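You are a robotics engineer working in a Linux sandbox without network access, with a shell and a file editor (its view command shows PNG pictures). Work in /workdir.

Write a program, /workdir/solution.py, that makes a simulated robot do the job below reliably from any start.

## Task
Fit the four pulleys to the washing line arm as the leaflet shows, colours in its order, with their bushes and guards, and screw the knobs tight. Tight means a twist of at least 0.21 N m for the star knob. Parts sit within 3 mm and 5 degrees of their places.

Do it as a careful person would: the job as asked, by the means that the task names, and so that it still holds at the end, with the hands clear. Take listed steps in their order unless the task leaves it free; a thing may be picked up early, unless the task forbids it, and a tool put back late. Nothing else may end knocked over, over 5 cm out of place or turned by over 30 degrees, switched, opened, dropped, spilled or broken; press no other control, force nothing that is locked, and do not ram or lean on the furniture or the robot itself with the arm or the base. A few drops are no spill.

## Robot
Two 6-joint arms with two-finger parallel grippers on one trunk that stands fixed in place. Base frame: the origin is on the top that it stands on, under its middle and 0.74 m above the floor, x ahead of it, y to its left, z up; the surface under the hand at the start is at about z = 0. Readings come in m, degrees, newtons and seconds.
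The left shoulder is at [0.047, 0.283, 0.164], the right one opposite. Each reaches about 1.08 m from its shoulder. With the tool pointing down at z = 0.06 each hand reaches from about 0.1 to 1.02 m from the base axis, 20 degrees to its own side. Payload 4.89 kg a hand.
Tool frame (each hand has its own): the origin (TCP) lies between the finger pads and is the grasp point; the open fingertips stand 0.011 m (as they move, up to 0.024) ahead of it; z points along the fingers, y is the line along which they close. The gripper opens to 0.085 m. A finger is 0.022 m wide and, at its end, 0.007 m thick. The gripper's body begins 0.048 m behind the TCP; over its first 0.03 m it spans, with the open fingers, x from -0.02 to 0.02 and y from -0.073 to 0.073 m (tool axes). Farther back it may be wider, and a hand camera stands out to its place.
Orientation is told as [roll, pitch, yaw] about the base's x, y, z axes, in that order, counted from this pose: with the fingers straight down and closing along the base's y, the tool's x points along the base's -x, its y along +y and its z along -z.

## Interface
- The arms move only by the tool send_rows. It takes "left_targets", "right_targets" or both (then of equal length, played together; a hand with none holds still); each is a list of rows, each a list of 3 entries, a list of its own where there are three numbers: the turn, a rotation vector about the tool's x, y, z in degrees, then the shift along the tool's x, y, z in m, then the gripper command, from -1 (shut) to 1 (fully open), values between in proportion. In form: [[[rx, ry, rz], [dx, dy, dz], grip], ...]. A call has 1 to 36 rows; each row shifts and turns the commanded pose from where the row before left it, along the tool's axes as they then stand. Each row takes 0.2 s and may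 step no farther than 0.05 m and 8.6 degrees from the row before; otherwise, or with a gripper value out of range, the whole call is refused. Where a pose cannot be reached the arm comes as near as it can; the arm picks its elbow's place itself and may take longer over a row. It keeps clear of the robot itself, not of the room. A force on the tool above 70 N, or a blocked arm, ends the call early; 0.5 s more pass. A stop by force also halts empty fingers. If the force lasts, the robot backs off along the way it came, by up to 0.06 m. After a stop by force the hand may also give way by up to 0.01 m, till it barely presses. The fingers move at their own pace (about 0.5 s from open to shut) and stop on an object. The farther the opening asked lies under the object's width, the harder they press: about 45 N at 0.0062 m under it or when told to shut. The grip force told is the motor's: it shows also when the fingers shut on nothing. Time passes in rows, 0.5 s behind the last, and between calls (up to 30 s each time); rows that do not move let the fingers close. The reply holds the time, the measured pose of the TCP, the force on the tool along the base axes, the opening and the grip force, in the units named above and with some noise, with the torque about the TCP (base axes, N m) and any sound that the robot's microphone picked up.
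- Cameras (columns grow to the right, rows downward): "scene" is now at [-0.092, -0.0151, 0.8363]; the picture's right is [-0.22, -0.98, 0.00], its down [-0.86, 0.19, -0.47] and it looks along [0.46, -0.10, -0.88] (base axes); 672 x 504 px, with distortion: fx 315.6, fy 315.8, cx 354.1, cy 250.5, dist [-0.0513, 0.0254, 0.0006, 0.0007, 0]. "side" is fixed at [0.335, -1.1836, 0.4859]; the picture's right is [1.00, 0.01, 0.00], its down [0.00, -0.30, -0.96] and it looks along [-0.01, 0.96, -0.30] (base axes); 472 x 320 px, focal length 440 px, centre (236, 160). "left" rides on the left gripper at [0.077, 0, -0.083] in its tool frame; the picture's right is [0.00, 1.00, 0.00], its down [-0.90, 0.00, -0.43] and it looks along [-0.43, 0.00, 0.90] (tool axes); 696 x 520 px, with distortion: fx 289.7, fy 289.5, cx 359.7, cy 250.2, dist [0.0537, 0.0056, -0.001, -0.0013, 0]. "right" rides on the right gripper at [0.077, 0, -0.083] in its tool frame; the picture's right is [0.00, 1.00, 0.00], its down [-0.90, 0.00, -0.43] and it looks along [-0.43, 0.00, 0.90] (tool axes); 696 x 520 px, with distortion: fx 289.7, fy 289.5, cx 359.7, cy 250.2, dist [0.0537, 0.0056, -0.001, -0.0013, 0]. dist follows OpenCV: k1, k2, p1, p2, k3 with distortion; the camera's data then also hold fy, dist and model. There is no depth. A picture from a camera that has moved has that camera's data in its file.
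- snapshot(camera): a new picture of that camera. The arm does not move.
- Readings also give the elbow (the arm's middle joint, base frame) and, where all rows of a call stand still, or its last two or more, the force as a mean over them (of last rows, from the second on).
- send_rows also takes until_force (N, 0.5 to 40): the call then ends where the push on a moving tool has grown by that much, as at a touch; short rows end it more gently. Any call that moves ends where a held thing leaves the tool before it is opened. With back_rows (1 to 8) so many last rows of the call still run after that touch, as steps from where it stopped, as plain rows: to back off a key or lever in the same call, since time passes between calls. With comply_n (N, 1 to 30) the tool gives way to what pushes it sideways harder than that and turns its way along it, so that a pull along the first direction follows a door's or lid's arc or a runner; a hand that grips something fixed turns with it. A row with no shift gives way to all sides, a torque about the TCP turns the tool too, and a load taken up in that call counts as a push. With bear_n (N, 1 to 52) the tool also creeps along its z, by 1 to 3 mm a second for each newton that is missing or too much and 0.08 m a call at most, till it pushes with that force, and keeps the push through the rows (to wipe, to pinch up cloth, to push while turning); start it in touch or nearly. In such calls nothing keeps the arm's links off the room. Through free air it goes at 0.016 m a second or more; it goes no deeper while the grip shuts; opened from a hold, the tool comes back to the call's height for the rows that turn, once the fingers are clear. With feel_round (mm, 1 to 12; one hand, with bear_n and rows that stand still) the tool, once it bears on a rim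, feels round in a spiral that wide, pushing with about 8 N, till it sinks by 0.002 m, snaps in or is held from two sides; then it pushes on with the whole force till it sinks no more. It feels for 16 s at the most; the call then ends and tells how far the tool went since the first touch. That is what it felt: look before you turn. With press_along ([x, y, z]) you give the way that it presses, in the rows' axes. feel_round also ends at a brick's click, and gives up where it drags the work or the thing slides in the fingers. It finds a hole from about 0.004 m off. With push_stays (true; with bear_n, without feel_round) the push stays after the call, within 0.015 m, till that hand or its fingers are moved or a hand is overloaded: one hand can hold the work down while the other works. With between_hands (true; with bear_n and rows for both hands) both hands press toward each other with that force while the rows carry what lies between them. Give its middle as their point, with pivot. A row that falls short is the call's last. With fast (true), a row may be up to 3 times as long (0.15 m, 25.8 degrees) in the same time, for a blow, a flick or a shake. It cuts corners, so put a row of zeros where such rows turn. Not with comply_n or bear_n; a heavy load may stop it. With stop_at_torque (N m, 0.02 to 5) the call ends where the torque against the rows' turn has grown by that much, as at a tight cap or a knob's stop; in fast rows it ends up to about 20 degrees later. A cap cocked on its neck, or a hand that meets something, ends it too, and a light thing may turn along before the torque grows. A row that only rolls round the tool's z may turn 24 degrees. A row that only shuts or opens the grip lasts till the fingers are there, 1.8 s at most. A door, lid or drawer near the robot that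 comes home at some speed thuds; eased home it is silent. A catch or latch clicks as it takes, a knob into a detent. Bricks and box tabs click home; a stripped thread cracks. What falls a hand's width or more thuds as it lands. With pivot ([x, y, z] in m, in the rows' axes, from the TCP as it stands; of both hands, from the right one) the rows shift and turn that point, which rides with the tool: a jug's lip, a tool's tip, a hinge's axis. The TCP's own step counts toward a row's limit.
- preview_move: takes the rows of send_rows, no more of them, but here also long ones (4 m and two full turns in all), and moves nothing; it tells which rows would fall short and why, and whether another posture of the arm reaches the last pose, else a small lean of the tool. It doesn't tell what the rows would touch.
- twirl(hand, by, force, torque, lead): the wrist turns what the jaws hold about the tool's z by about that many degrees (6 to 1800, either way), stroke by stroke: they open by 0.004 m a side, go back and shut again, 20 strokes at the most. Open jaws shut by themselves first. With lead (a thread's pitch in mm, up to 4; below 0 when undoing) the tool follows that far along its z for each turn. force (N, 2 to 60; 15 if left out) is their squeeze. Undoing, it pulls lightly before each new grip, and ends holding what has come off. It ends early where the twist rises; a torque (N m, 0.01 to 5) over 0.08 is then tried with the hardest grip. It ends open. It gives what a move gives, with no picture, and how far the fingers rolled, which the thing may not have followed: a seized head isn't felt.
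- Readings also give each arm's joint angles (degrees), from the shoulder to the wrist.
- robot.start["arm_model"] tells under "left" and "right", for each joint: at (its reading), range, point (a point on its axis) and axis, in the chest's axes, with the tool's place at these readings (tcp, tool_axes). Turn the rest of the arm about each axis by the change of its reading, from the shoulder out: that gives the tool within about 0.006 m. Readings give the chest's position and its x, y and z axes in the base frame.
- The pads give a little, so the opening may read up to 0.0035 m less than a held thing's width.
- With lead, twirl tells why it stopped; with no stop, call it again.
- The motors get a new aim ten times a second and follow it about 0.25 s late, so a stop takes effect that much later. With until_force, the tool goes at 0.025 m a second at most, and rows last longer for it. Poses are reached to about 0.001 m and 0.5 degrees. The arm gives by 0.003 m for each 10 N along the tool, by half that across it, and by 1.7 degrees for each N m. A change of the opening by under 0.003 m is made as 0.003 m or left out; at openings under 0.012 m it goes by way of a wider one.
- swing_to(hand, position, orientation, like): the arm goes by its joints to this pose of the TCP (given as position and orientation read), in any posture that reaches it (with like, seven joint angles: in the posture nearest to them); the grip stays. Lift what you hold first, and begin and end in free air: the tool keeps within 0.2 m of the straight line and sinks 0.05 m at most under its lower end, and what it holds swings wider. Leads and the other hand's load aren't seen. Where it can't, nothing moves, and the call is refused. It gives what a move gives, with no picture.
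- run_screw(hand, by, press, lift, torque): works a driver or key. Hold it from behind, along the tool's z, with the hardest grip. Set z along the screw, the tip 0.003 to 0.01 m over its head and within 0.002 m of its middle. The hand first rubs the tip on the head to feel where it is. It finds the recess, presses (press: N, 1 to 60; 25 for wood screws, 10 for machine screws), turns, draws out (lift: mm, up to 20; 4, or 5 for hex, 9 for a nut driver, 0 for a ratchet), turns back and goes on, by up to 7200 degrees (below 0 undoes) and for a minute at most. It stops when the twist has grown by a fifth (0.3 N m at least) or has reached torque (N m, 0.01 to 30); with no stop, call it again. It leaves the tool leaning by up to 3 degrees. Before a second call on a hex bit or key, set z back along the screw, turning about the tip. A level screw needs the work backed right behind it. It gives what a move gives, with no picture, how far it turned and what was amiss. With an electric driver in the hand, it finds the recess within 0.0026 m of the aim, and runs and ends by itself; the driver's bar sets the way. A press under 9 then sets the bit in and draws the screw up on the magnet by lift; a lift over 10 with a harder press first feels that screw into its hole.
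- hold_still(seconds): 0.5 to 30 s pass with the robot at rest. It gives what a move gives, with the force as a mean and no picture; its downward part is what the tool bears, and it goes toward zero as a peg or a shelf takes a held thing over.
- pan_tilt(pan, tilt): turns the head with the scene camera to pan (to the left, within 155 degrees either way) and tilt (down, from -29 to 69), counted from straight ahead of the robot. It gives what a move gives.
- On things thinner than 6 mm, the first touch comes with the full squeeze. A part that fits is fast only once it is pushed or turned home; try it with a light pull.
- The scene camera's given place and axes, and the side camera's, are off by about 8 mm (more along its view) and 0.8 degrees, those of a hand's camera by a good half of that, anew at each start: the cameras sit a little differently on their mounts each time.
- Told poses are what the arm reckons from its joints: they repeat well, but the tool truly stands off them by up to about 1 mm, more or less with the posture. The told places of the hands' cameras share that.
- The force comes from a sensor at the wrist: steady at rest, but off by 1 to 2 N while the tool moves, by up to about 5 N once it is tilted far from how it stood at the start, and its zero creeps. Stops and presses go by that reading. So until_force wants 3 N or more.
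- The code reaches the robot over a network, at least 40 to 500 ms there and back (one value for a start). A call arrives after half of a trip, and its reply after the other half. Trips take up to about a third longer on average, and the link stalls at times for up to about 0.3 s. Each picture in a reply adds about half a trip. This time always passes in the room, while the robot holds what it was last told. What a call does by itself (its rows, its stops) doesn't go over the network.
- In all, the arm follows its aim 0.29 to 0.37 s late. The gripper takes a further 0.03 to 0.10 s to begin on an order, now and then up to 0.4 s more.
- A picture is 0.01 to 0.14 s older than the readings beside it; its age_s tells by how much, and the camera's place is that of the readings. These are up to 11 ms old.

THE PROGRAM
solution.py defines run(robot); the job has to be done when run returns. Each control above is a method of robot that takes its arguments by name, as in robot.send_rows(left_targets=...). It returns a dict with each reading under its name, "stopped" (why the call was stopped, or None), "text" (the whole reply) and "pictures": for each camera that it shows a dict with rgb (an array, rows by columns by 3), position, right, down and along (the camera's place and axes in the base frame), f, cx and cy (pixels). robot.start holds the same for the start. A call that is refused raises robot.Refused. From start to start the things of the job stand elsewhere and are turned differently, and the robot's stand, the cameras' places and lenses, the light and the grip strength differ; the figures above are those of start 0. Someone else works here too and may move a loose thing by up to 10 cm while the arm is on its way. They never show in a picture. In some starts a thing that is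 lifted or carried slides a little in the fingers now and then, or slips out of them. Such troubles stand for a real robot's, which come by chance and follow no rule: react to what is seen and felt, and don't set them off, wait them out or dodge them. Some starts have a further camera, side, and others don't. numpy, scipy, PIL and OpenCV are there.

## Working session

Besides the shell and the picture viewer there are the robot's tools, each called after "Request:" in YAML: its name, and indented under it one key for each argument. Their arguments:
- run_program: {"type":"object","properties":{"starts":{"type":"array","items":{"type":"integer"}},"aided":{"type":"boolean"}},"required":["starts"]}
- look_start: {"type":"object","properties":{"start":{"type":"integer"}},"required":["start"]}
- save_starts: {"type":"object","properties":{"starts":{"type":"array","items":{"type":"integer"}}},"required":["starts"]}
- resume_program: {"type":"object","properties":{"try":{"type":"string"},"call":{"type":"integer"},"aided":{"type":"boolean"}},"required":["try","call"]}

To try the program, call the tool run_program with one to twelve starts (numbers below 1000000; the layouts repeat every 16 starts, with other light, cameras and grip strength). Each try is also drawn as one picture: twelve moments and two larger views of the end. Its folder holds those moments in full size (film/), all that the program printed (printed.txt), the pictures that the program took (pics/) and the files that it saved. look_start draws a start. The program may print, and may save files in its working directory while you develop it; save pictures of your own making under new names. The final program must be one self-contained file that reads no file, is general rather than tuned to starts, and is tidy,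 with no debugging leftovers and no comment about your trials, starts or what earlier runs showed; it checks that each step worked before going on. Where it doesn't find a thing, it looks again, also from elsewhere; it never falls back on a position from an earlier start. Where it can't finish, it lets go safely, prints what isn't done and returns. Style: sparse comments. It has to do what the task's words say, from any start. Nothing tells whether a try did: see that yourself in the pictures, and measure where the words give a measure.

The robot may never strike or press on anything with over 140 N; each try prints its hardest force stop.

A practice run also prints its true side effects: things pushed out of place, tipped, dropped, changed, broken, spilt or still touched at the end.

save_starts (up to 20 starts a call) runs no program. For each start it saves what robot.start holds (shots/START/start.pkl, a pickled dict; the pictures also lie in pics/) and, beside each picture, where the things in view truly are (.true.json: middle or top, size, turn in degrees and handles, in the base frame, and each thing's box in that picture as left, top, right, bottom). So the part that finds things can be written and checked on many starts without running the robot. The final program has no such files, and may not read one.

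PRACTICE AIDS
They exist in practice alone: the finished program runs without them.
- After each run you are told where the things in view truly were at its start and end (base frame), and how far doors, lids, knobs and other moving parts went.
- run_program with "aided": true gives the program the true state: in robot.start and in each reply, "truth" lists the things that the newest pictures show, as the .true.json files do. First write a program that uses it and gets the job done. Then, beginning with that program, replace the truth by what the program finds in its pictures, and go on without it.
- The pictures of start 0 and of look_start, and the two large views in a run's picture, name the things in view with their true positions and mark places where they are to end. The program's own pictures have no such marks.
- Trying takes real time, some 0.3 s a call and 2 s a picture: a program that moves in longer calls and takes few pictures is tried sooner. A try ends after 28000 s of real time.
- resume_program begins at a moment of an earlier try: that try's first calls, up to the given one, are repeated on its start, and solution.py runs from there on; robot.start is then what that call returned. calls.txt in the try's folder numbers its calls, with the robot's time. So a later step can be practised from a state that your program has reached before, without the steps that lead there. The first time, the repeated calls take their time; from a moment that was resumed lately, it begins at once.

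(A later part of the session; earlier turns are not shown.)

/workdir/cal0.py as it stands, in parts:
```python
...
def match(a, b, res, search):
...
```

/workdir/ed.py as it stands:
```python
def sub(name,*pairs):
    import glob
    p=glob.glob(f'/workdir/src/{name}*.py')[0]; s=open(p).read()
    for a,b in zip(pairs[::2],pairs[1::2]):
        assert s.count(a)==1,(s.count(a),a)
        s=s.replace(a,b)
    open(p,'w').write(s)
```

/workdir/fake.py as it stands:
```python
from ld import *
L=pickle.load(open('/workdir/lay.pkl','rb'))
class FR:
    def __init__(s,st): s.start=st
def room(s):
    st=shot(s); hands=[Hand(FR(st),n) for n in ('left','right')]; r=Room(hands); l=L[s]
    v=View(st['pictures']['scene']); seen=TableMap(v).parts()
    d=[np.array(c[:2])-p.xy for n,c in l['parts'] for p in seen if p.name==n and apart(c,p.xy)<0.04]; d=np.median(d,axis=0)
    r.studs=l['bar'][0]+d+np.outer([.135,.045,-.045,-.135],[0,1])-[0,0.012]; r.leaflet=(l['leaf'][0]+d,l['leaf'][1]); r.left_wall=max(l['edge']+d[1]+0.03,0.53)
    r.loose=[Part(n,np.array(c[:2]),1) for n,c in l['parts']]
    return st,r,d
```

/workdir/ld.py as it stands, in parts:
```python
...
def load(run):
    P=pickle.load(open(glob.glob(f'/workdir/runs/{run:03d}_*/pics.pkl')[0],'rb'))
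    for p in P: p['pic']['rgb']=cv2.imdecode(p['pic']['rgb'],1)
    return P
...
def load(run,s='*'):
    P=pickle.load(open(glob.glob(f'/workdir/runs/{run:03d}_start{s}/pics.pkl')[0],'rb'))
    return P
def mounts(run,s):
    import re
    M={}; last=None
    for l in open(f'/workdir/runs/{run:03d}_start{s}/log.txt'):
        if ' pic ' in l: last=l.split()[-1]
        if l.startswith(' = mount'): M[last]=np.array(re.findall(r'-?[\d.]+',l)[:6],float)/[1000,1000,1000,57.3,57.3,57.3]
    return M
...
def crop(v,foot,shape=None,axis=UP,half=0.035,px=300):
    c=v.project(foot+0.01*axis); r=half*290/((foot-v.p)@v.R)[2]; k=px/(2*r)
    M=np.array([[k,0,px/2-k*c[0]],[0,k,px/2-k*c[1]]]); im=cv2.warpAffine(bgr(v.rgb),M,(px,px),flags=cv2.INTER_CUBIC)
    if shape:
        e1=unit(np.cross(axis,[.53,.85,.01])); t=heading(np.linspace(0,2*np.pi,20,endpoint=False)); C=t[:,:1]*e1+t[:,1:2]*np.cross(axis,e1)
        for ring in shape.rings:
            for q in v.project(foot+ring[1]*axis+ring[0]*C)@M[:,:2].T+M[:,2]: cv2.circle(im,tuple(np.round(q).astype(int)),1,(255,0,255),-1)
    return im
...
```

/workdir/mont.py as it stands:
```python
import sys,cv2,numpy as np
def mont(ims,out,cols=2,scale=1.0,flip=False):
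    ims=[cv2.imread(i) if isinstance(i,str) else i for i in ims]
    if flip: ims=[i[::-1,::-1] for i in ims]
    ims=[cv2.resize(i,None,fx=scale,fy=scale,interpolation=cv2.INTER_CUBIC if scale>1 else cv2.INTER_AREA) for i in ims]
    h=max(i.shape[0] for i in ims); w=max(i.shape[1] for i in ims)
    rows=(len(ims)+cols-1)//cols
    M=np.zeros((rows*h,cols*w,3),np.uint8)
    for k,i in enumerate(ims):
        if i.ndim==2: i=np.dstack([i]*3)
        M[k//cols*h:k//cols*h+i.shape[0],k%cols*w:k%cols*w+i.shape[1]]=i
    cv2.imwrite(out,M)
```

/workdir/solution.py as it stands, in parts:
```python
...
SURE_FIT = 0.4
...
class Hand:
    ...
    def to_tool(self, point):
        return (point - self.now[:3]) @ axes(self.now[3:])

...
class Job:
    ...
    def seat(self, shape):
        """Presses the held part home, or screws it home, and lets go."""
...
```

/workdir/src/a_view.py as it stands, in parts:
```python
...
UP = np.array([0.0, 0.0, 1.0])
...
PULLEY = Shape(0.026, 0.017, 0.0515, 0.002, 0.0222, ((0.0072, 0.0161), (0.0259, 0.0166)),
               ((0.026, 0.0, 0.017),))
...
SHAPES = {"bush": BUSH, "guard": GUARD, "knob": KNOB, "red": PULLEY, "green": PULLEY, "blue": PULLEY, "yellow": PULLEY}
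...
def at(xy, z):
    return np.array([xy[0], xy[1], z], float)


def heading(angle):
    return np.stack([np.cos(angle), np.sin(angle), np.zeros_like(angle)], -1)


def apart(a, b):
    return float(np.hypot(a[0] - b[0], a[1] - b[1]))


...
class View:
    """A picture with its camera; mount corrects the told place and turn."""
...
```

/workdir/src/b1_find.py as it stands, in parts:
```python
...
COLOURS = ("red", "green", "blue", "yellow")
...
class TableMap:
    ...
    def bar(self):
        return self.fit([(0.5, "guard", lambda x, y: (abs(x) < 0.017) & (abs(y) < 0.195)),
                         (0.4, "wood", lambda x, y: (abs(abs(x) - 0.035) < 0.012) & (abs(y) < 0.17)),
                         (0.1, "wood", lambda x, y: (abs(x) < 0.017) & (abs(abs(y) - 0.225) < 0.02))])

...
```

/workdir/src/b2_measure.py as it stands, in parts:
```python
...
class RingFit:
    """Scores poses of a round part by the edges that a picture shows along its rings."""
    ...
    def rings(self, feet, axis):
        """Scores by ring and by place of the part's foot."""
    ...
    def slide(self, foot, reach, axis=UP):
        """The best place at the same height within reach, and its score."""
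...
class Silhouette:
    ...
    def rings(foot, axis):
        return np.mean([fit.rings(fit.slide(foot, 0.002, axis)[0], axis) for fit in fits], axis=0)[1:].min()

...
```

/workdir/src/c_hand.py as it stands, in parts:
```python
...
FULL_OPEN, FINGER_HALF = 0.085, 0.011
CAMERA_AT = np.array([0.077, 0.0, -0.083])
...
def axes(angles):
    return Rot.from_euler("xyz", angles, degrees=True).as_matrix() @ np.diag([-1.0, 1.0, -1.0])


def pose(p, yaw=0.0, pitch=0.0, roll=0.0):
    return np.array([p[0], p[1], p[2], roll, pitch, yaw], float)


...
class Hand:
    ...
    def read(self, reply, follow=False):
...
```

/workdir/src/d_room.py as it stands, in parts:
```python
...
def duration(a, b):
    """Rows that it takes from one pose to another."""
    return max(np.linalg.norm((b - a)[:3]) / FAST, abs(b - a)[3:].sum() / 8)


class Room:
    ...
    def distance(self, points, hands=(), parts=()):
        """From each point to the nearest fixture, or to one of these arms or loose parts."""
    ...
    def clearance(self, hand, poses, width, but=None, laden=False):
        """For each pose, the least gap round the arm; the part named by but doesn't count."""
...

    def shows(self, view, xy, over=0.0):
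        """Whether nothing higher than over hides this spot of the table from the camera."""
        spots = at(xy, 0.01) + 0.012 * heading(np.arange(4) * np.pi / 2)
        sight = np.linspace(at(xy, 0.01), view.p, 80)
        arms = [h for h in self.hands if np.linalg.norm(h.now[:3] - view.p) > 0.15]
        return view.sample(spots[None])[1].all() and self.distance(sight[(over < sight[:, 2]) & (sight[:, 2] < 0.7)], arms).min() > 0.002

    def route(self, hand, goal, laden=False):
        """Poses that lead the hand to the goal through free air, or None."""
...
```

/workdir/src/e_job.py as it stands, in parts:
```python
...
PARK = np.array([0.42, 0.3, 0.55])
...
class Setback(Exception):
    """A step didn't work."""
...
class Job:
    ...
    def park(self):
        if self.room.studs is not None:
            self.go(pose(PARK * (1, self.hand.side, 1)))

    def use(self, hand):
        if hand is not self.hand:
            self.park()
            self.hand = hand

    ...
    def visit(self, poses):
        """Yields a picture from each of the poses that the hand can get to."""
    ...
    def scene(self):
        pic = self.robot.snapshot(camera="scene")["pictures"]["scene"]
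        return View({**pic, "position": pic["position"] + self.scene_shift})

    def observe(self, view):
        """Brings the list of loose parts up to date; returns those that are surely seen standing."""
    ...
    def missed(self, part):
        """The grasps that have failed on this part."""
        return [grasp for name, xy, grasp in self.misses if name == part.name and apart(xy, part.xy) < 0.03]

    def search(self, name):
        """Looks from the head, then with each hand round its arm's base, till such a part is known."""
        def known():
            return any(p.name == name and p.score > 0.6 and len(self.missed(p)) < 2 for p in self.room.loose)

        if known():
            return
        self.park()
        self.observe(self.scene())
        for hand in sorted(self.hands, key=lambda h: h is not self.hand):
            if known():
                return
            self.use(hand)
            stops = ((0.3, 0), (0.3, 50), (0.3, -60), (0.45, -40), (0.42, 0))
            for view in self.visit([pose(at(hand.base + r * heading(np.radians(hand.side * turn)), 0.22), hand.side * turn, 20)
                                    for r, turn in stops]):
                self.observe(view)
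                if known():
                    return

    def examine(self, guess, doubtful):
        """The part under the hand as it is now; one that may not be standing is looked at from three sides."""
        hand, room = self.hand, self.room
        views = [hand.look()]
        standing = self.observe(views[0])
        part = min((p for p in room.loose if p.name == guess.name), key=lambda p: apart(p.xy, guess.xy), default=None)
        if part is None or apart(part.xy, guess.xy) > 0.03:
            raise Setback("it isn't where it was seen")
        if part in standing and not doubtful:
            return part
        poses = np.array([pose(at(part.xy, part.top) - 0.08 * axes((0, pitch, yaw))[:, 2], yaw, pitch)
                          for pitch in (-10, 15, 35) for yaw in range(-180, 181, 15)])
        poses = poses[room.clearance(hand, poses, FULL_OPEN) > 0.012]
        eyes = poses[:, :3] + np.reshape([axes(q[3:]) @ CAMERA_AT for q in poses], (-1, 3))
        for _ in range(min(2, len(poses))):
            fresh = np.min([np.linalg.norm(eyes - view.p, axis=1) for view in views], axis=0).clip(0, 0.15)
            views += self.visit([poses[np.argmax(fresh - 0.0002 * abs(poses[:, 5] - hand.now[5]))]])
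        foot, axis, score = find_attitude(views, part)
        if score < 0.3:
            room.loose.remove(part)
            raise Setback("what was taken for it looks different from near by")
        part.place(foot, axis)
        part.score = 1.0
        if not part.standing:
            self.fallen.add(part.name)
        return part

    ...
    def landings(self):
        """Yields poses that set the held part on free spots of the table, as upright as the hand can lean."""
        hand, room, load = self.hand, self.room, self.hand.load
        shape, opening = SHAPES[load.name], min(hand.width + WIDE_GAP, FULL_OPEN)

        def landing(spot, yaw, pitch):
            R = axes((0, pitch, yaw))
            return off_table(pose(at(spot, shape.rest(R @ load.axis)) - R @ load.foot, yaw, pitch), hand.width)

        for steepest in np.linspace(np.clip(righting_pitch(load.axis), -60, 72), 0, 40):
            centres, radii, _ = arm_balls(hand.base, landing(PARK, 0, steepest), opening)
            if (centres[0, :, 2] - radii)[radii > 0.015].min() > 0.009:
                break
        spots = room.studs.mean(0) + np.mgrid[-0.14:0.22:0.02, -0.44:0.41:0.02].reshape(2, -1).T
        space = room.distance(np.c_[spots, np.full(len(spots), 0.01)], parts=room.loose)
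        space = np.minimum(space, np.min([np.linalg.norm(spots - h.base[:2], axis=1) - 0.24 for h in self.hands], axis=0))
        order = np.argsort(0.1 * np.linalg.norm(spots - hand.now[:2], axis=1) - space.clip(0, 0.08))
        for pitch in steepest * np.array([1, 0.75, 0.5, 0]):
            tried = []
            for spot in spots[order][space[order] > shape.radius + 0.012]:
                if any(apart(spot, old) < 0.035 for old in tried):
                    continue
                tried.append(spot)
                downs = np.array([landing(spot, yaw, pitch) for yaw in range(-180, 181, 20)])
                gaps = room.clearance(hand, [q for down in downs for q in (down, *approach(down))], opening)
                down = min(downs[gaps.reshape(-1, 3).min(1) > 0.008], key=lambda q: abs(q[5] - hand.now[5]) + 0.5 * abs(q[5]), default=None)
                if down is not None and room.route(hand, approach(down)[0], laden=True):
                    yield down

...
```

View /workdir/start0/pics/000_scene.png

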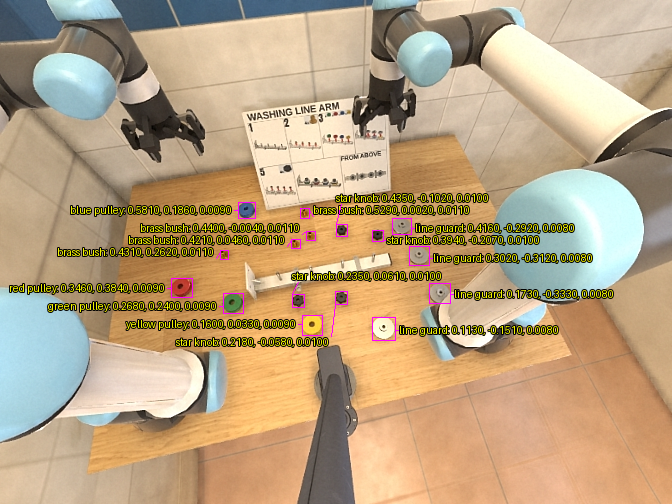

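```bash
cd /workdir && cat > t.py <<'E'
from ed import sub
s=open('src/e_job.py').read()
a=s.index('    def search(self, name):'); b=s.index('    def examine(')
sub('e_',s[a:b],'''    def outlooks(self, hand, point, far):
        """Free poses that aim the hand at a point from this far, and where its camera then is."""
        poses = np.array([pose(point - far * axes((0, pitch, yaw))[:, 2], yaw, pitch)
                          for pitch in (-10, 15, 35) for yaw in range(-180, 181, 15)])
        eyes = poses[:, :3] + axes(poses[:, 3:]) @ CAMERA_AT
        free = self.room.clearance(hand, poses, FULL_OPEN) > 0.012
        free &= self.room.distance(np.linspace(point, eyes, 30)[2:]).min(0) > 0.002
        return poses[free], eyes[free]

    def search(self, name):
        """Looks from the head, then with the hands, at what the head can't see first, till such a part is known."""
        room = self.room

        def known():
            return any(p.name == name and p.score > 0.6 and len(self.missed(p)) < 2 for p in room.loose)

        if known():
            return
        self.park()
        scene = self.scene()
        self.observe(scene)
        spots = room.spots((-0.3, -0.56), (0.4, 0.56), 0.04)
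        spots = spots[(room.distance(spots) > 0.012) & (spots[:, 0] > 0)]
        spots = sorted(spots, key=lambda spot: room.shows(scene, spot) + apart(spot, room.studs.mean(0)))
        while spots and not known():
            spot = spots.pop(0)
            options = [(duration(hand.now, q) + 0.3 * abs(q[5]) + 30 * (hand is not self.hand), hand, q)
                       for hand in self.hands for q in self.outlooks(hand, spot, 0.2)[0]]
            if options:
                _, hand, q = min(options, key=lambda option: option[0])
                self.use(hand)
                for view in self.visit([q]):
                    self.observe(view)
                    spots = [s for s in spots if apart(s, spot) > 0.18 or not room.shows(view, s, radius=0.04)]

''',
'''        poses = np.array([pose(at(part.xy, part.top) - 0.08 * axes((0, pitch, yaw))[:, 2], yaw, pitch)
                          for pitch in (-10, 15, 35) for yaw in range(-180, 181, 15)])
        poses = poses[room.clearance(hand, poses, FULL_OPEN) > 0.012]
        eyes = poses[:, :3] + np.reshape([axes(q[3:]) @ CAMERA_AT for q in poses], (-1, 3))
''','''        poses, eyes = self.outlooks(hand, at(part.xy, part.top), 0.08)
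''',
'''        spots = room.studs.mean(0) + np.mgrid[-0.14:0.22:0.02, -0.44:0.41:0.02].reshape(2, -1).T
        space = room.distance(np.c_[spots, np.full(len(spots), 0.01)], parts=room.loose)
''','''        spots = room.spots((-0.14, -0.44), (0.22, 0.41), 0.02)
        space, spots = room.distance(spots, parts=room.loose), spots[:, :2]
''')
sub('d_','''    def shows(self, view, xy, over=0.0):
        """Whether nothing higher than over hides this spot of the table from the camera."""
        spots = at(xy, 0.01) + 0.012 * heading(np.arange(4) * np.pi / 2)
''','''    def spots(self, low, high, step):
        """A grid of points just over the table, counted from the middle of the bar."""
        grid = np.mgrid[low[0]:high[0]:step, low[1]:high[1]:step, 0.01:0.02]
        return at(self.studs.mean(0), 0) + grid.reshape(3, -1).T

    def shows(self, view, xy, over=0.0, radius=0.012):
        """Whether nothing higher than over hides this spot of the table from the camera."""
        spots = at(xy, 0.01) + radius * heading(np.arange(4) * np.pi / 2)
''')
E
python t.py
cat > srch.py <<'E'
from fake import *
import sys
for s in map(int,sys.argv[1:]):
    st,r,d=room(s)
    job=Job.__new__(Job); job.hands=r.hands; job.hand=r.hands[0]; job.room=r; job.misses=[]; job.fallen=set()
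    for h in r.hands: h.now=h.aim=pose(PARK*(1,h.side,1))
    log=[]
    def go(goal,opening=None,then=(),settle=0):
        h=job.hand
        if r.route(h,goal) is None: log.append('noway'); raise Setback('x')
        h.now=h.aim=goal
    job.go=go
    pic=st['pictures']['scene']; job.scene=lambda: View({**pic,'position':pic['position']+at(d,0)})
    def mk(h):
        def snap(camera):
            R=axes(h.now[3:]); p=dict(st['pictures'][camera]); p.update(right=R@[0,1,0],down=R@[-.9,0,-.43],along=R@[-.43,0,.9]); log.append(camera[0]+str(np.round(h.now[[0,1,4,5]]*[100,100,1,1]).astype(int).tolist())); return {'pictures':{camera:p}}
        h.robot.snapshot=snap
    for h in r.hands: mk(h)
    hid=[p for p in r.loose if not r.shows(job.scene(),p.xy)]
    def obs(v):
        for p in list(hid):
            if v.p[2]<0.5 and r.shows(v,p.xy,radius=0.04) and apart(p.xy,v.p)<1.3*v.p[2]-0.03: log.append('**'+p.name); hid.remove(p)
    job.observe=obs
    print(s,'hidden',[(p.name,p.xy) for p in hid]); t=time.time(); job.search('none'); print(len(log),'%.1fs'%(time.time()-t),' '.join(log).replace(', ',','),'left',len(hid))
E
python srch.py 5 13 2
```

```text
5 hidden [('guard', array([ 0.155, -0.322])), ('red', array([0.137, 0.286])), ('knob', array([ 0.241, -0.601]))]
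31 3.2s l[28,-29,35,0] **guard l[20,-1,35,0] l[10,-19,35,60] r[-1,-28,15,105] r[26,-49,15,0] **knob r[24,27,35,0] **red r[14,22,35,-30] r[16,-53,35,0] r[34,-61,15,0] r[68,-48,-10,75] r[18,-69,15,0] r[21,-13,-10,0] r[37,-5,-10,0] r[33,-25,-10,0] r[30,7,15,0] r[49,-17,-10,0] r[48,11,35,0] r[58,7,15,0] r[54,-37,15,0] r[61,-1,-10,0] r[41,27,-10,0] r[10,14,35,-30] r[57,19,-10,0] r[34,31,15,0] r[37,-57,-10,0] r[3,16,35,-75] r[57,-57,-10,0] r[59,28,35,-75] left 0
13 hidden []
27 3.1s l[28,-29,35,0] l[20,-1,35,0] l[10,-19,35,60] r[-2,-23,35,120] r[36,-49,35,0] r[61,-37,-10,0] r[28,27,35,0] r[12,19,35,-45] r[16,-53,35,0] r[37,-65,15,0] r[24,-65,35,0] r[21,-13,-10,0] r[37,-5,-10,0] r[33,-25,-10,0] r[29,7,15,0] r[49,-17,-10,0] r[48,11,35,0] r[57,7,15,0] r[53,-37,15,0] r[57,15,-10,0] r[41,27,-10,0] r[33,31,15,0] r[37,-57,-10,0] r[8,15,35,-45] r[3,16,35,-75] r[57,-57,-10,0] r[63,24,35,-75] left 0
2 hidden []
28 2.2s l[18,3,35,0] l[24,27,-10,0] l[20,27,15,0] l[22,-25,35,0] l[18,-25,35,0] l[24,-33,15,0] l[18,-29,35,0] r[7,-26,15,45] r[29,41,35,-30] noway l[14,54,35,15] l[31,-45,35,45] r[14,-53,35,0] r[28,3,-10,0] r[16,-1,-10,0] r[28,23,-10,0] r[28,-17,-10,0] r[44,-5,-10,0] r[44,-25,-10,0] r[44,31,-10,0] r[42,-37,35,0] r[60,-18,-10,15] r[39,38,35,-45] r[36,-45,-10,0] l[60,39,-10,0] r[56,-37,-10,0] l[44,51,-10,0] l[62,54,15,-105] left 0
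```

```bash
cd /workdir && cat > t.py <<'E'
from ed import sub
sub('e_','''            options = [(duration(hand.now, q) + 0.3 * abs(q[5]) + 30 * (hand is not self.hand), hand, q)
                       for hand in self.hands for q in self.outlooks(hand, spot, 0.2)[0]]
''','''            options = [(0.3 * abs(q[4:] - (25, 0)).sum() - 200 * hand.side * q[1] + 30 * (hand is not self.hand), hand, q)
                       for hand in self.hands for q in self.outlooks(hand, spot, 0.2)[0]]
''',
'for _ in range(4):\n            reply = self.robot.twirl','for _ in range(6):\n            reply = self.robot.twirl')
E
python t.py; python srch.py 5 2 3 | cut -c1-420; cat st2.py
```

```text
5 hidden [('guard', array([ 0.155, -0.322])), ('red', array([0.137, 0.286])), ('knob', array([ 0.241, -0.601]))]
34 2.7s r[25,-37,35,-45] **guard r[17,-9,35,-45] r[25,-49,35,-45] r[29,-61,35,-45] **knob l[24,30,35,15] **red r[68,-48,-10,75] r[9,-61,35,-45] r[41,-73,35,-45] l[22,38,15,-15] r[13,-73,35,-45] r[45,-21,35,-45] r[45,-33,35,-45] r[29,-9,35,-45] r[57,-33,35,-45] r[49,-1,35,-45] l[37,20,35,45] l[61,12,35,45] r[45,-49,35,-45] r[57,-49,35,-45] r[9,-1,35,-45] l[40,26,35,15] l[67,14,35,75] l[62,19,15,0] r[57,-61,35,-45] l[4
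2 hidden []
29 1.8s l[15,11,35,45] l[35,35,35,45] l[18,27,35,0] r[22,-28,35,-15] r[27,-42,35,-45] l[26,46,35,15] l[60,32,-10,-30] l[28,51,15,0] r[27,-54,35,-45] l[14,56,35,-15] l[27,11,35,45] l[39,11,35,45] l[51,11,35,45] l[30,26,35,15] r[39,-26,35,-45] l[51,23,35,45] r[51,-26,35,-45] l[51,35,35,45] r[58,-28,35,-75] r[51,-38,35,-45] l[48,39,15,0] r[58,-40,35,-75] r[51,-50,35,-45] l[52,43,-10,0] r[58,-52,35,-75] l[35,56,15,-30] r
3 hidden [('knob', array([ 0.158, -0.364]))]
31 1.9s l[16,5,35,45] r[23,-30,35,-15] l[23,28,35,15] r[28,-43,35,-45] **knob r[63,-34,35,-75] l[31,36,35,15] r[28,-55,35,-45] r[32,-67,35,-45] l[28,51,15,-30] l[19,50,35,-15] r[12,-67,35,-45] r[32,-11,35,-45] r[44,-11,35,-45] r[44,-23,35,-45] l[44,25,35,45] l[57,-3,15,0] r[48,-35,35,-45] l[56,25,35,45] r[58,-41,35,-60] l[43,36,35,15] l[53,29,15,0] r[44,-51,35,-45] r[56,-51,35,-45] l[64,36,15,30] r[68,-42,35,-90] r[6
import sys,re,glob,numpy as np
np.set_printoptions(suppress=True,precision=2)
R={}
def rd(l):
    a=[np.array(eval(x)) for x in re.findall(r'\[[^\]]*\]',l)]; return a
for f in sorted(glob.glob(f'runs/{int(sys.argv[1]):03d}_start*/log.txt')):
    n=None; L=open(f).read().split('\n')
    for i,l in enumerate(L):
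        m=re.match(r'> fit \((\w+)',l)
        if m: n=m[1] if m[1] in('bush','guard','knob') else 'pulley'
        if "'until_force': 6" in l and L[i+1].startswith('  #') and abs(rd(l)[1][1])<2: R.setdefault((n,'z, dz on grip'),[]).append([rd(l)[0][2],rd(L[i+1])[0][2]-rd(l)[0][2]])
        if "'until_force': 10" in l:
            R.setdefault((n,'F,z', 'touch' in l),[]).append(np.r_[rd(l)[2],rd(l)[0][2]])
            j=i+1
            while 'feel' in L[j]: j+=1
            if j>i+1: R.setdefault((n,'feel shift'),[]).append(rd(L[j-1])[0]-rd(l)[0])
for k in sorted(R,key=str): print(k,len(R[k]),np.median(R[k],0),np.std(R[k],0))
```

```bash
cd /workdir && cat > t.py <<'E'
import sys,re,glob,numpy as np
np.set_printoptions(suppress=True,precision=2)
R={}
def rd(l): return [np.array(eval(x)) for x in re.findall(r'\[[^\]]*\]',l)]
for f in sorted(glob.glob(f'runs/012_start*/log.txt')):
    n=None; L=open(f).read().split('\n'); d=None
    for i,l in enumerate(L):
        m=re.match(r'> fit \((\w+)',l)
        if m: n=m[1] if m[1] in('bush','guard','knob') else 'pulley'
        if l.startswith(' = swing'):
            p=rd(L[i-2])[0]; ft=np.array(re.findall(r'-?[\d.]+',l)[:3],float); d=ft-p; h=L[i-2].split()[3]
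        if "'until_force': 10" in l:
            j=i+1
            while 'feel' in L[j]: j+=1
            R.setdefault((n,h,j>i+1),[]).append(np.r_[d,(rd(L[j-1])[0]-rd(l)[0])[:2]])
for k in sorted(R,key=str): print(k,len(R[k]),np.median(R[k],0),np.std(R[k],0))
E
python t.py
```

```text
('bush', 'l', False) 2 [  0.25   0.05 -30.5    0.     0.  ] [0.15 0.35 0.1  0.   0.  ]
('bush', 'r', False) 46 [  0.1   0.  -30.2   0.    0. ] [0.34 0.2  0.38 0.   0.  ]
('guard', 'l', False) 7 [  0.7  -0.2 -32.2   0.    0. ] [0.54 0.17 0.41 0.   0.  ]
('guard', 'r', False) 39 [  0.   -0.1 -32.1   0.    0. ] [0.56 0.16 0.36 0.   0.  ]
('guard', 'r', True) 1 [ -0.3   0.2 -31.7  -0.6  -0.2] [0. 0. 0. 0. 0.]
('knob', 'r', False) 41 [  0.2   0.  -28.6   0.    0. ] [0.43 0.17 0.36 0.   0.  ]
('knob', 'r', True) 6 [  0.1    0.05 -28.4   -0.6   -0.75] [0.39 0.19 0.24 0.3  0.7 ]
('pulley', 'l', False) 9 [ -0.5   0.1 -23.    0.    0. ] [0.44 0.21 0.39 0.   0.  ]
('pulley', 'l', True) 1 [ -0.5   0.  -22.9  -0.6  -0.6] [0. 0. 0. 0. 0.]
('pulley', 'r', False) 16 [ -0.1  -0.1 -23.    0.    0. ] [0.39 0.2  0.32 0.   0.  ]
('pulley', 'r', True) 21 [ -0.6   0.  -22.7  -1.3  -0.1] [0.5  0.16 0.46 0.7  0.78]
```

```bash
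cd /workdir && cat > t.py <<'E'
from ld import *
import re
def rd(l): return [np.array(eval(x)) for x in re.findall(r'\[[^\]]*\]',l)]
out=[];ims=[]
for s in (1,2,3,4,6,7,10,11,12,13,15):
    P=load(12,s); M=mounts(12,s); L=open(f'runs/012_start{s}/log.txt').read().split('\n')
    for i,l in enumerate(L):
        m=re.match(r'> fit \((\w+)',l)
        if m: n=m[1]
        if l.startswith(' = swing') and n in COLOURS:
            k=int(L[i-1].split()[2]); v=view(P[k],M); ft=np.array(re.findall(r'-?[\d.]+',l)[:3],float)/1000
            r=[(RingFit(v,PULLEY._replace(rings=(g,))).slide(ft,0.002)[0]-v.hand.now[:3])[0]*1000 for g in PULLEY.rings]
            v0=view(P[k-1],M); f0=at(v0.hand.now,0)
            r0=[(RingFit(v0,PULLEY._replace(rings=g)).slide(f0,0.004)[0])[0]*1000 for g in (PULLEY.rings[:1],PULLEY.rings[1:],PULLEY.rings)]
            row=[s,(ft-v.hand.now[:3])[0]*1000,*r,r0[0]-r0[2],r0[1]-r0[2]]
            if len(ims)<8 and n=='green': ims.append(crop(v,ft,PULLEY,px=400)); ims.append(crop(v0,RingFit(v0,PULLEY).slide(f0,0.004)[0],PULLEY,px=400))
        if "'until_force': 10" in l and n in COLOURS:
            j=i+1
            while 'feel' in L[j]: j+=1
            out.append(row+[j>i+1,*(rd(L[j-1])[0]-rd(l)[0])[:2],*rd(l)[2][:2]])
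o=np.array(out,float)
np.set_printoptions(precision=2)
for b in (0,1): print(np.median(o[o[:,6]==b],0),o[o[:,6]==b].std(0))
print(o[:16])
cv2.imwrite('v/a.png',np.vstack([np.hstack(ims[:4]),np.hstack(ims[4:])]))
E
python t.py
```

```text
[10.  -0.1 -0.4 -0.2  0.   0.   0.   0.   0.  -0.5 -0.3] [3.73 0.43 0.45 0.83 0.09 0.24 0.   0.   0.   0.48 0.58]
[ 4.  -0.6 -0.5 -0.7 -0.1  0.   1.  -1.2 -0.1  0.2 -0.2] [5.12 0.5  0.48 0.64 0.1  0.12 0.   0.72 0.79 0.59 0.37]
[[ 1.  -0.7 -0.4 -0.6 -0.1  0.   1.  -1.9  0.3  0.3  0.3]
 [ 1.  -1.2 -1.1 -0.7  0.   0.1  1.  -1.4 -0.9  0.6 -0.3]
 [ 1.  -1.7 -1.6 -1.5 -0.1  0.   1.  -3.  -0.4  0.7  0.2]
 [ 1.  -0.7 -0.6 -0.7 -0.1  0.1  1.  -2.2  0.7 -0.2 -0.1]
 [ 2.  -0.1 -0.1  1.1  0.   0.4  0.   0.   0.  -0.5  0.2]
 [ 2.  -0.6 -0.7 -0.6 -0.1  0.2  0.   0.   0.  -0.5 -0.8]
 [ 2.   0.5  0.5  0.7  0.1 -0.5  0.   0.   0.  -1.  -0.7]
 [ 2.  -0.6 -0.5 -0.1  0.1  0.   1.  -0.6 -0.2 -0.1  0.1]
 [ 3.   0.2  0.   0.2 -0.2  0.1  1.  -1.9  0.3  1.2  0.4]
 [ 3.  -0.6 -0.8 -1.4 -0.1  0.2  1.  -0.6  0.2 -0.1 -0.2]
 [ 3.  -0.1 -0.3 -0.2  0.   0.1  1.  -1.5 -1.   0.3 -0.4]
 [ 3.  -0.6 -0.8 -1.5  0.  -0.1  1.  -1.2  0.4  0.6 -0.2]
 [ 4.  -0.8 -0.8 -1.3 -0.1  0.1  0.   0.   0.  -0.6 -0.3]
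 [ 4.  -0.5 -0.5 -0.5 -0.2  0.1  1.  -1.  -0.2  0.2 -0.2]
 [ 4.  -0.6 -0.8 -0.7  0.   0.   1.  -1.9 -1.5 -0.3 -0.4]
 [ 4.  -0.9 -0.8 -1.  -0.2  0.1  1.  -0.7  1.5  0.  -0.3]]
```

View /workdir/v/a.png

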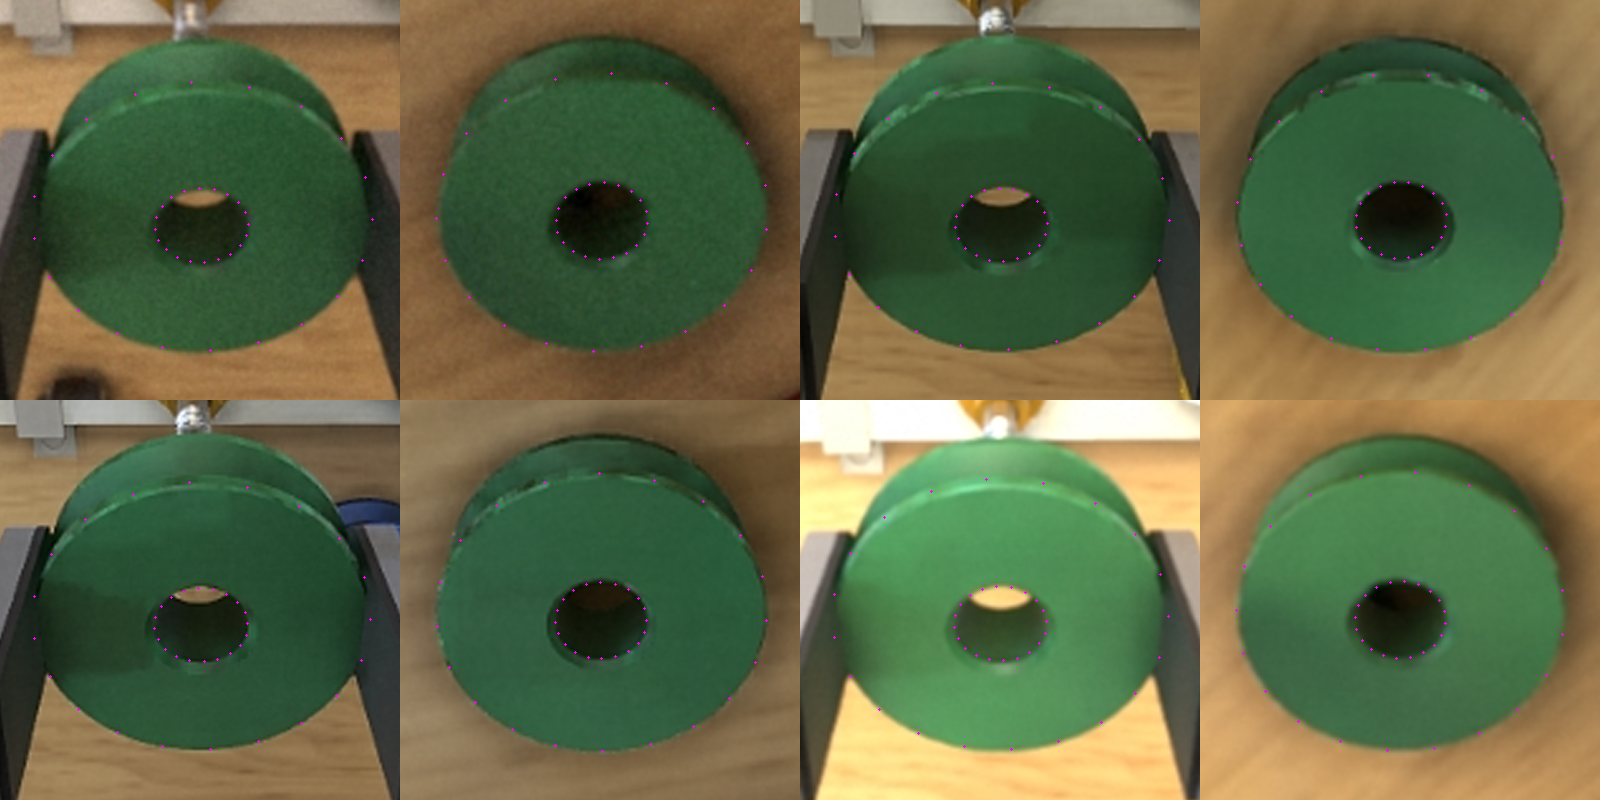

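```bash
cd /workdir && cat > t.py <<'E'
from ld import *
import re
R={}
for s in (1,2,3,4,6,7,10,11,12,13,15):
    P=load(12,s); M=mounts(12,s); L=open(f'runs/012_start{s}/log.txt').read().split('\n')
    for i,l in enumerate(L):
        m=re.match(r'> fit \((\w+)',l)
        if m: n=m[1]
        if l.startswith(' = swing') and 'slip_on' in L[i+1]:
            k=int(L[i-1].split()[2]); v=view(P[k],M); ft=np.array(re.findall(r'-?[\d.]+',l)[:3],float)/1000
            v0=view(P[k-1],M); S=SHAPES[n]; row=[]
            for vv,f in ((v,ft),(v0,None)):
                F=RingFit(vv,S)
                if f is None: f=F.slide(at(v0.hand.now,0),0.004)[0]
                ray=(f+S.height*UP-vv.p); ray/=ray[2]; zs=np.arange(-.004,.0041,.00025)
                row.append(1000*zs[np.argmax([F.slide(f+z*ray,0.0005)[1] for z in zs])])
            R.setdefault(n if n not in COLOURS else 'pulley',[]).append(row+[row[0]-row[1]])
for k in R: print(k,np.median(R[k],0),np.mean(R[k],0),np.std(R[k],0))
E
python t.py
```

```text
bush [ 1.75   3.375 -1.75 ] [ 0.063  3.023 -2.96 ] [3.11  1.259 3.335]
pulley [0.5   0.25  0.375] [0.466 0.159 0.307] [1.273 0.765 1.46 ]
guard [-1.75  0.   -2.  ] [-1.568 -0.097 -1.472] [0.95  0.789 1.241]
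knob [-1.5  -1.   -0.75] [-1.528 -1.034 -0.494] [0.689 1.235 1.322]
```

```bash
cd /workdir && cat > t.py <<'E'
from ed import sub
sub('a_','0.021, 0.0078, 0.037','0.021, 0.0068, 0.037')
sub('e_','''        foot, angle = hand.to_tool(foot), np.radians(swing)
''','''        foot, angle = hand.to_tool(foot), np.radians(swing)
        if shape is PULLEY and abs(foot[0] - taken.foot[0]) < 0.002:
            foot[0] = taken.foot[0]  # its rim is measured better on the table
''',
'def height_on_stud(self, shape, stud):','def height_on_stud(self, shape, stud, sure=SURE_FIT):',
'''            if score > SURE_FIT:
                return foot[2]''','''            if score > sure:
                return foot[2]''',
'''                    self.seat(shape)
                    height = self.height_on_stud(shape, stud)
''','''                    self.seat(shape)
                    height = self.height_on_stud(shape, stud, 0.75 * SURE_FIT)
''')
E
python t.py && cat src/*.py dev.py > solution.py && python -c "import solution" && cat an.py
```

```text
from ld import *
import sys,re
run=int(sys.argv[1])
for s in sys.argv[2:]:
    P=load(run,s); L=open(f'runs/{run:03d}_start{s}/log.txt').read().split('\n'); k=0; out=[]; takes=0
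    for i,l in enumerate(L):
        m=re.search(r' pic (\d+)',l)
        if m: k=int(m[1])
        takes+=bool(re.search(r'until_force.: 6',l))
        if l.startswith(' = attitude'):
            n=l.split()[2]; x=np.array(re.findall(r'-?[\d.]+',l),float)
            T=[t for p in P[k-2:k+1] for t in tr(p,n) if apart(t[1],x[1:3]/1000)<.03]
            out.append('%s %s>%d/%.1f'%(n[:2],T[-1][3] if T else '?',x[4],x[5])+('' if x[0]==3 else ' v%d'%x[0]))
        if 'left the tool' in l and l[0]==' ': out.append('SLIP@%d%s'%(takes,re.search(r'\[.*?\]',l)[0]))
        elif l and l[0] not in ' >' and not l.startswith(('real','FIT','Trace','During','<')) and 'come up' not in l and 'left the tool' not in l: out.append('!'+l.split(': ')[-1][:22])
    print(s,'takes',takes,'; '.join(out))
```

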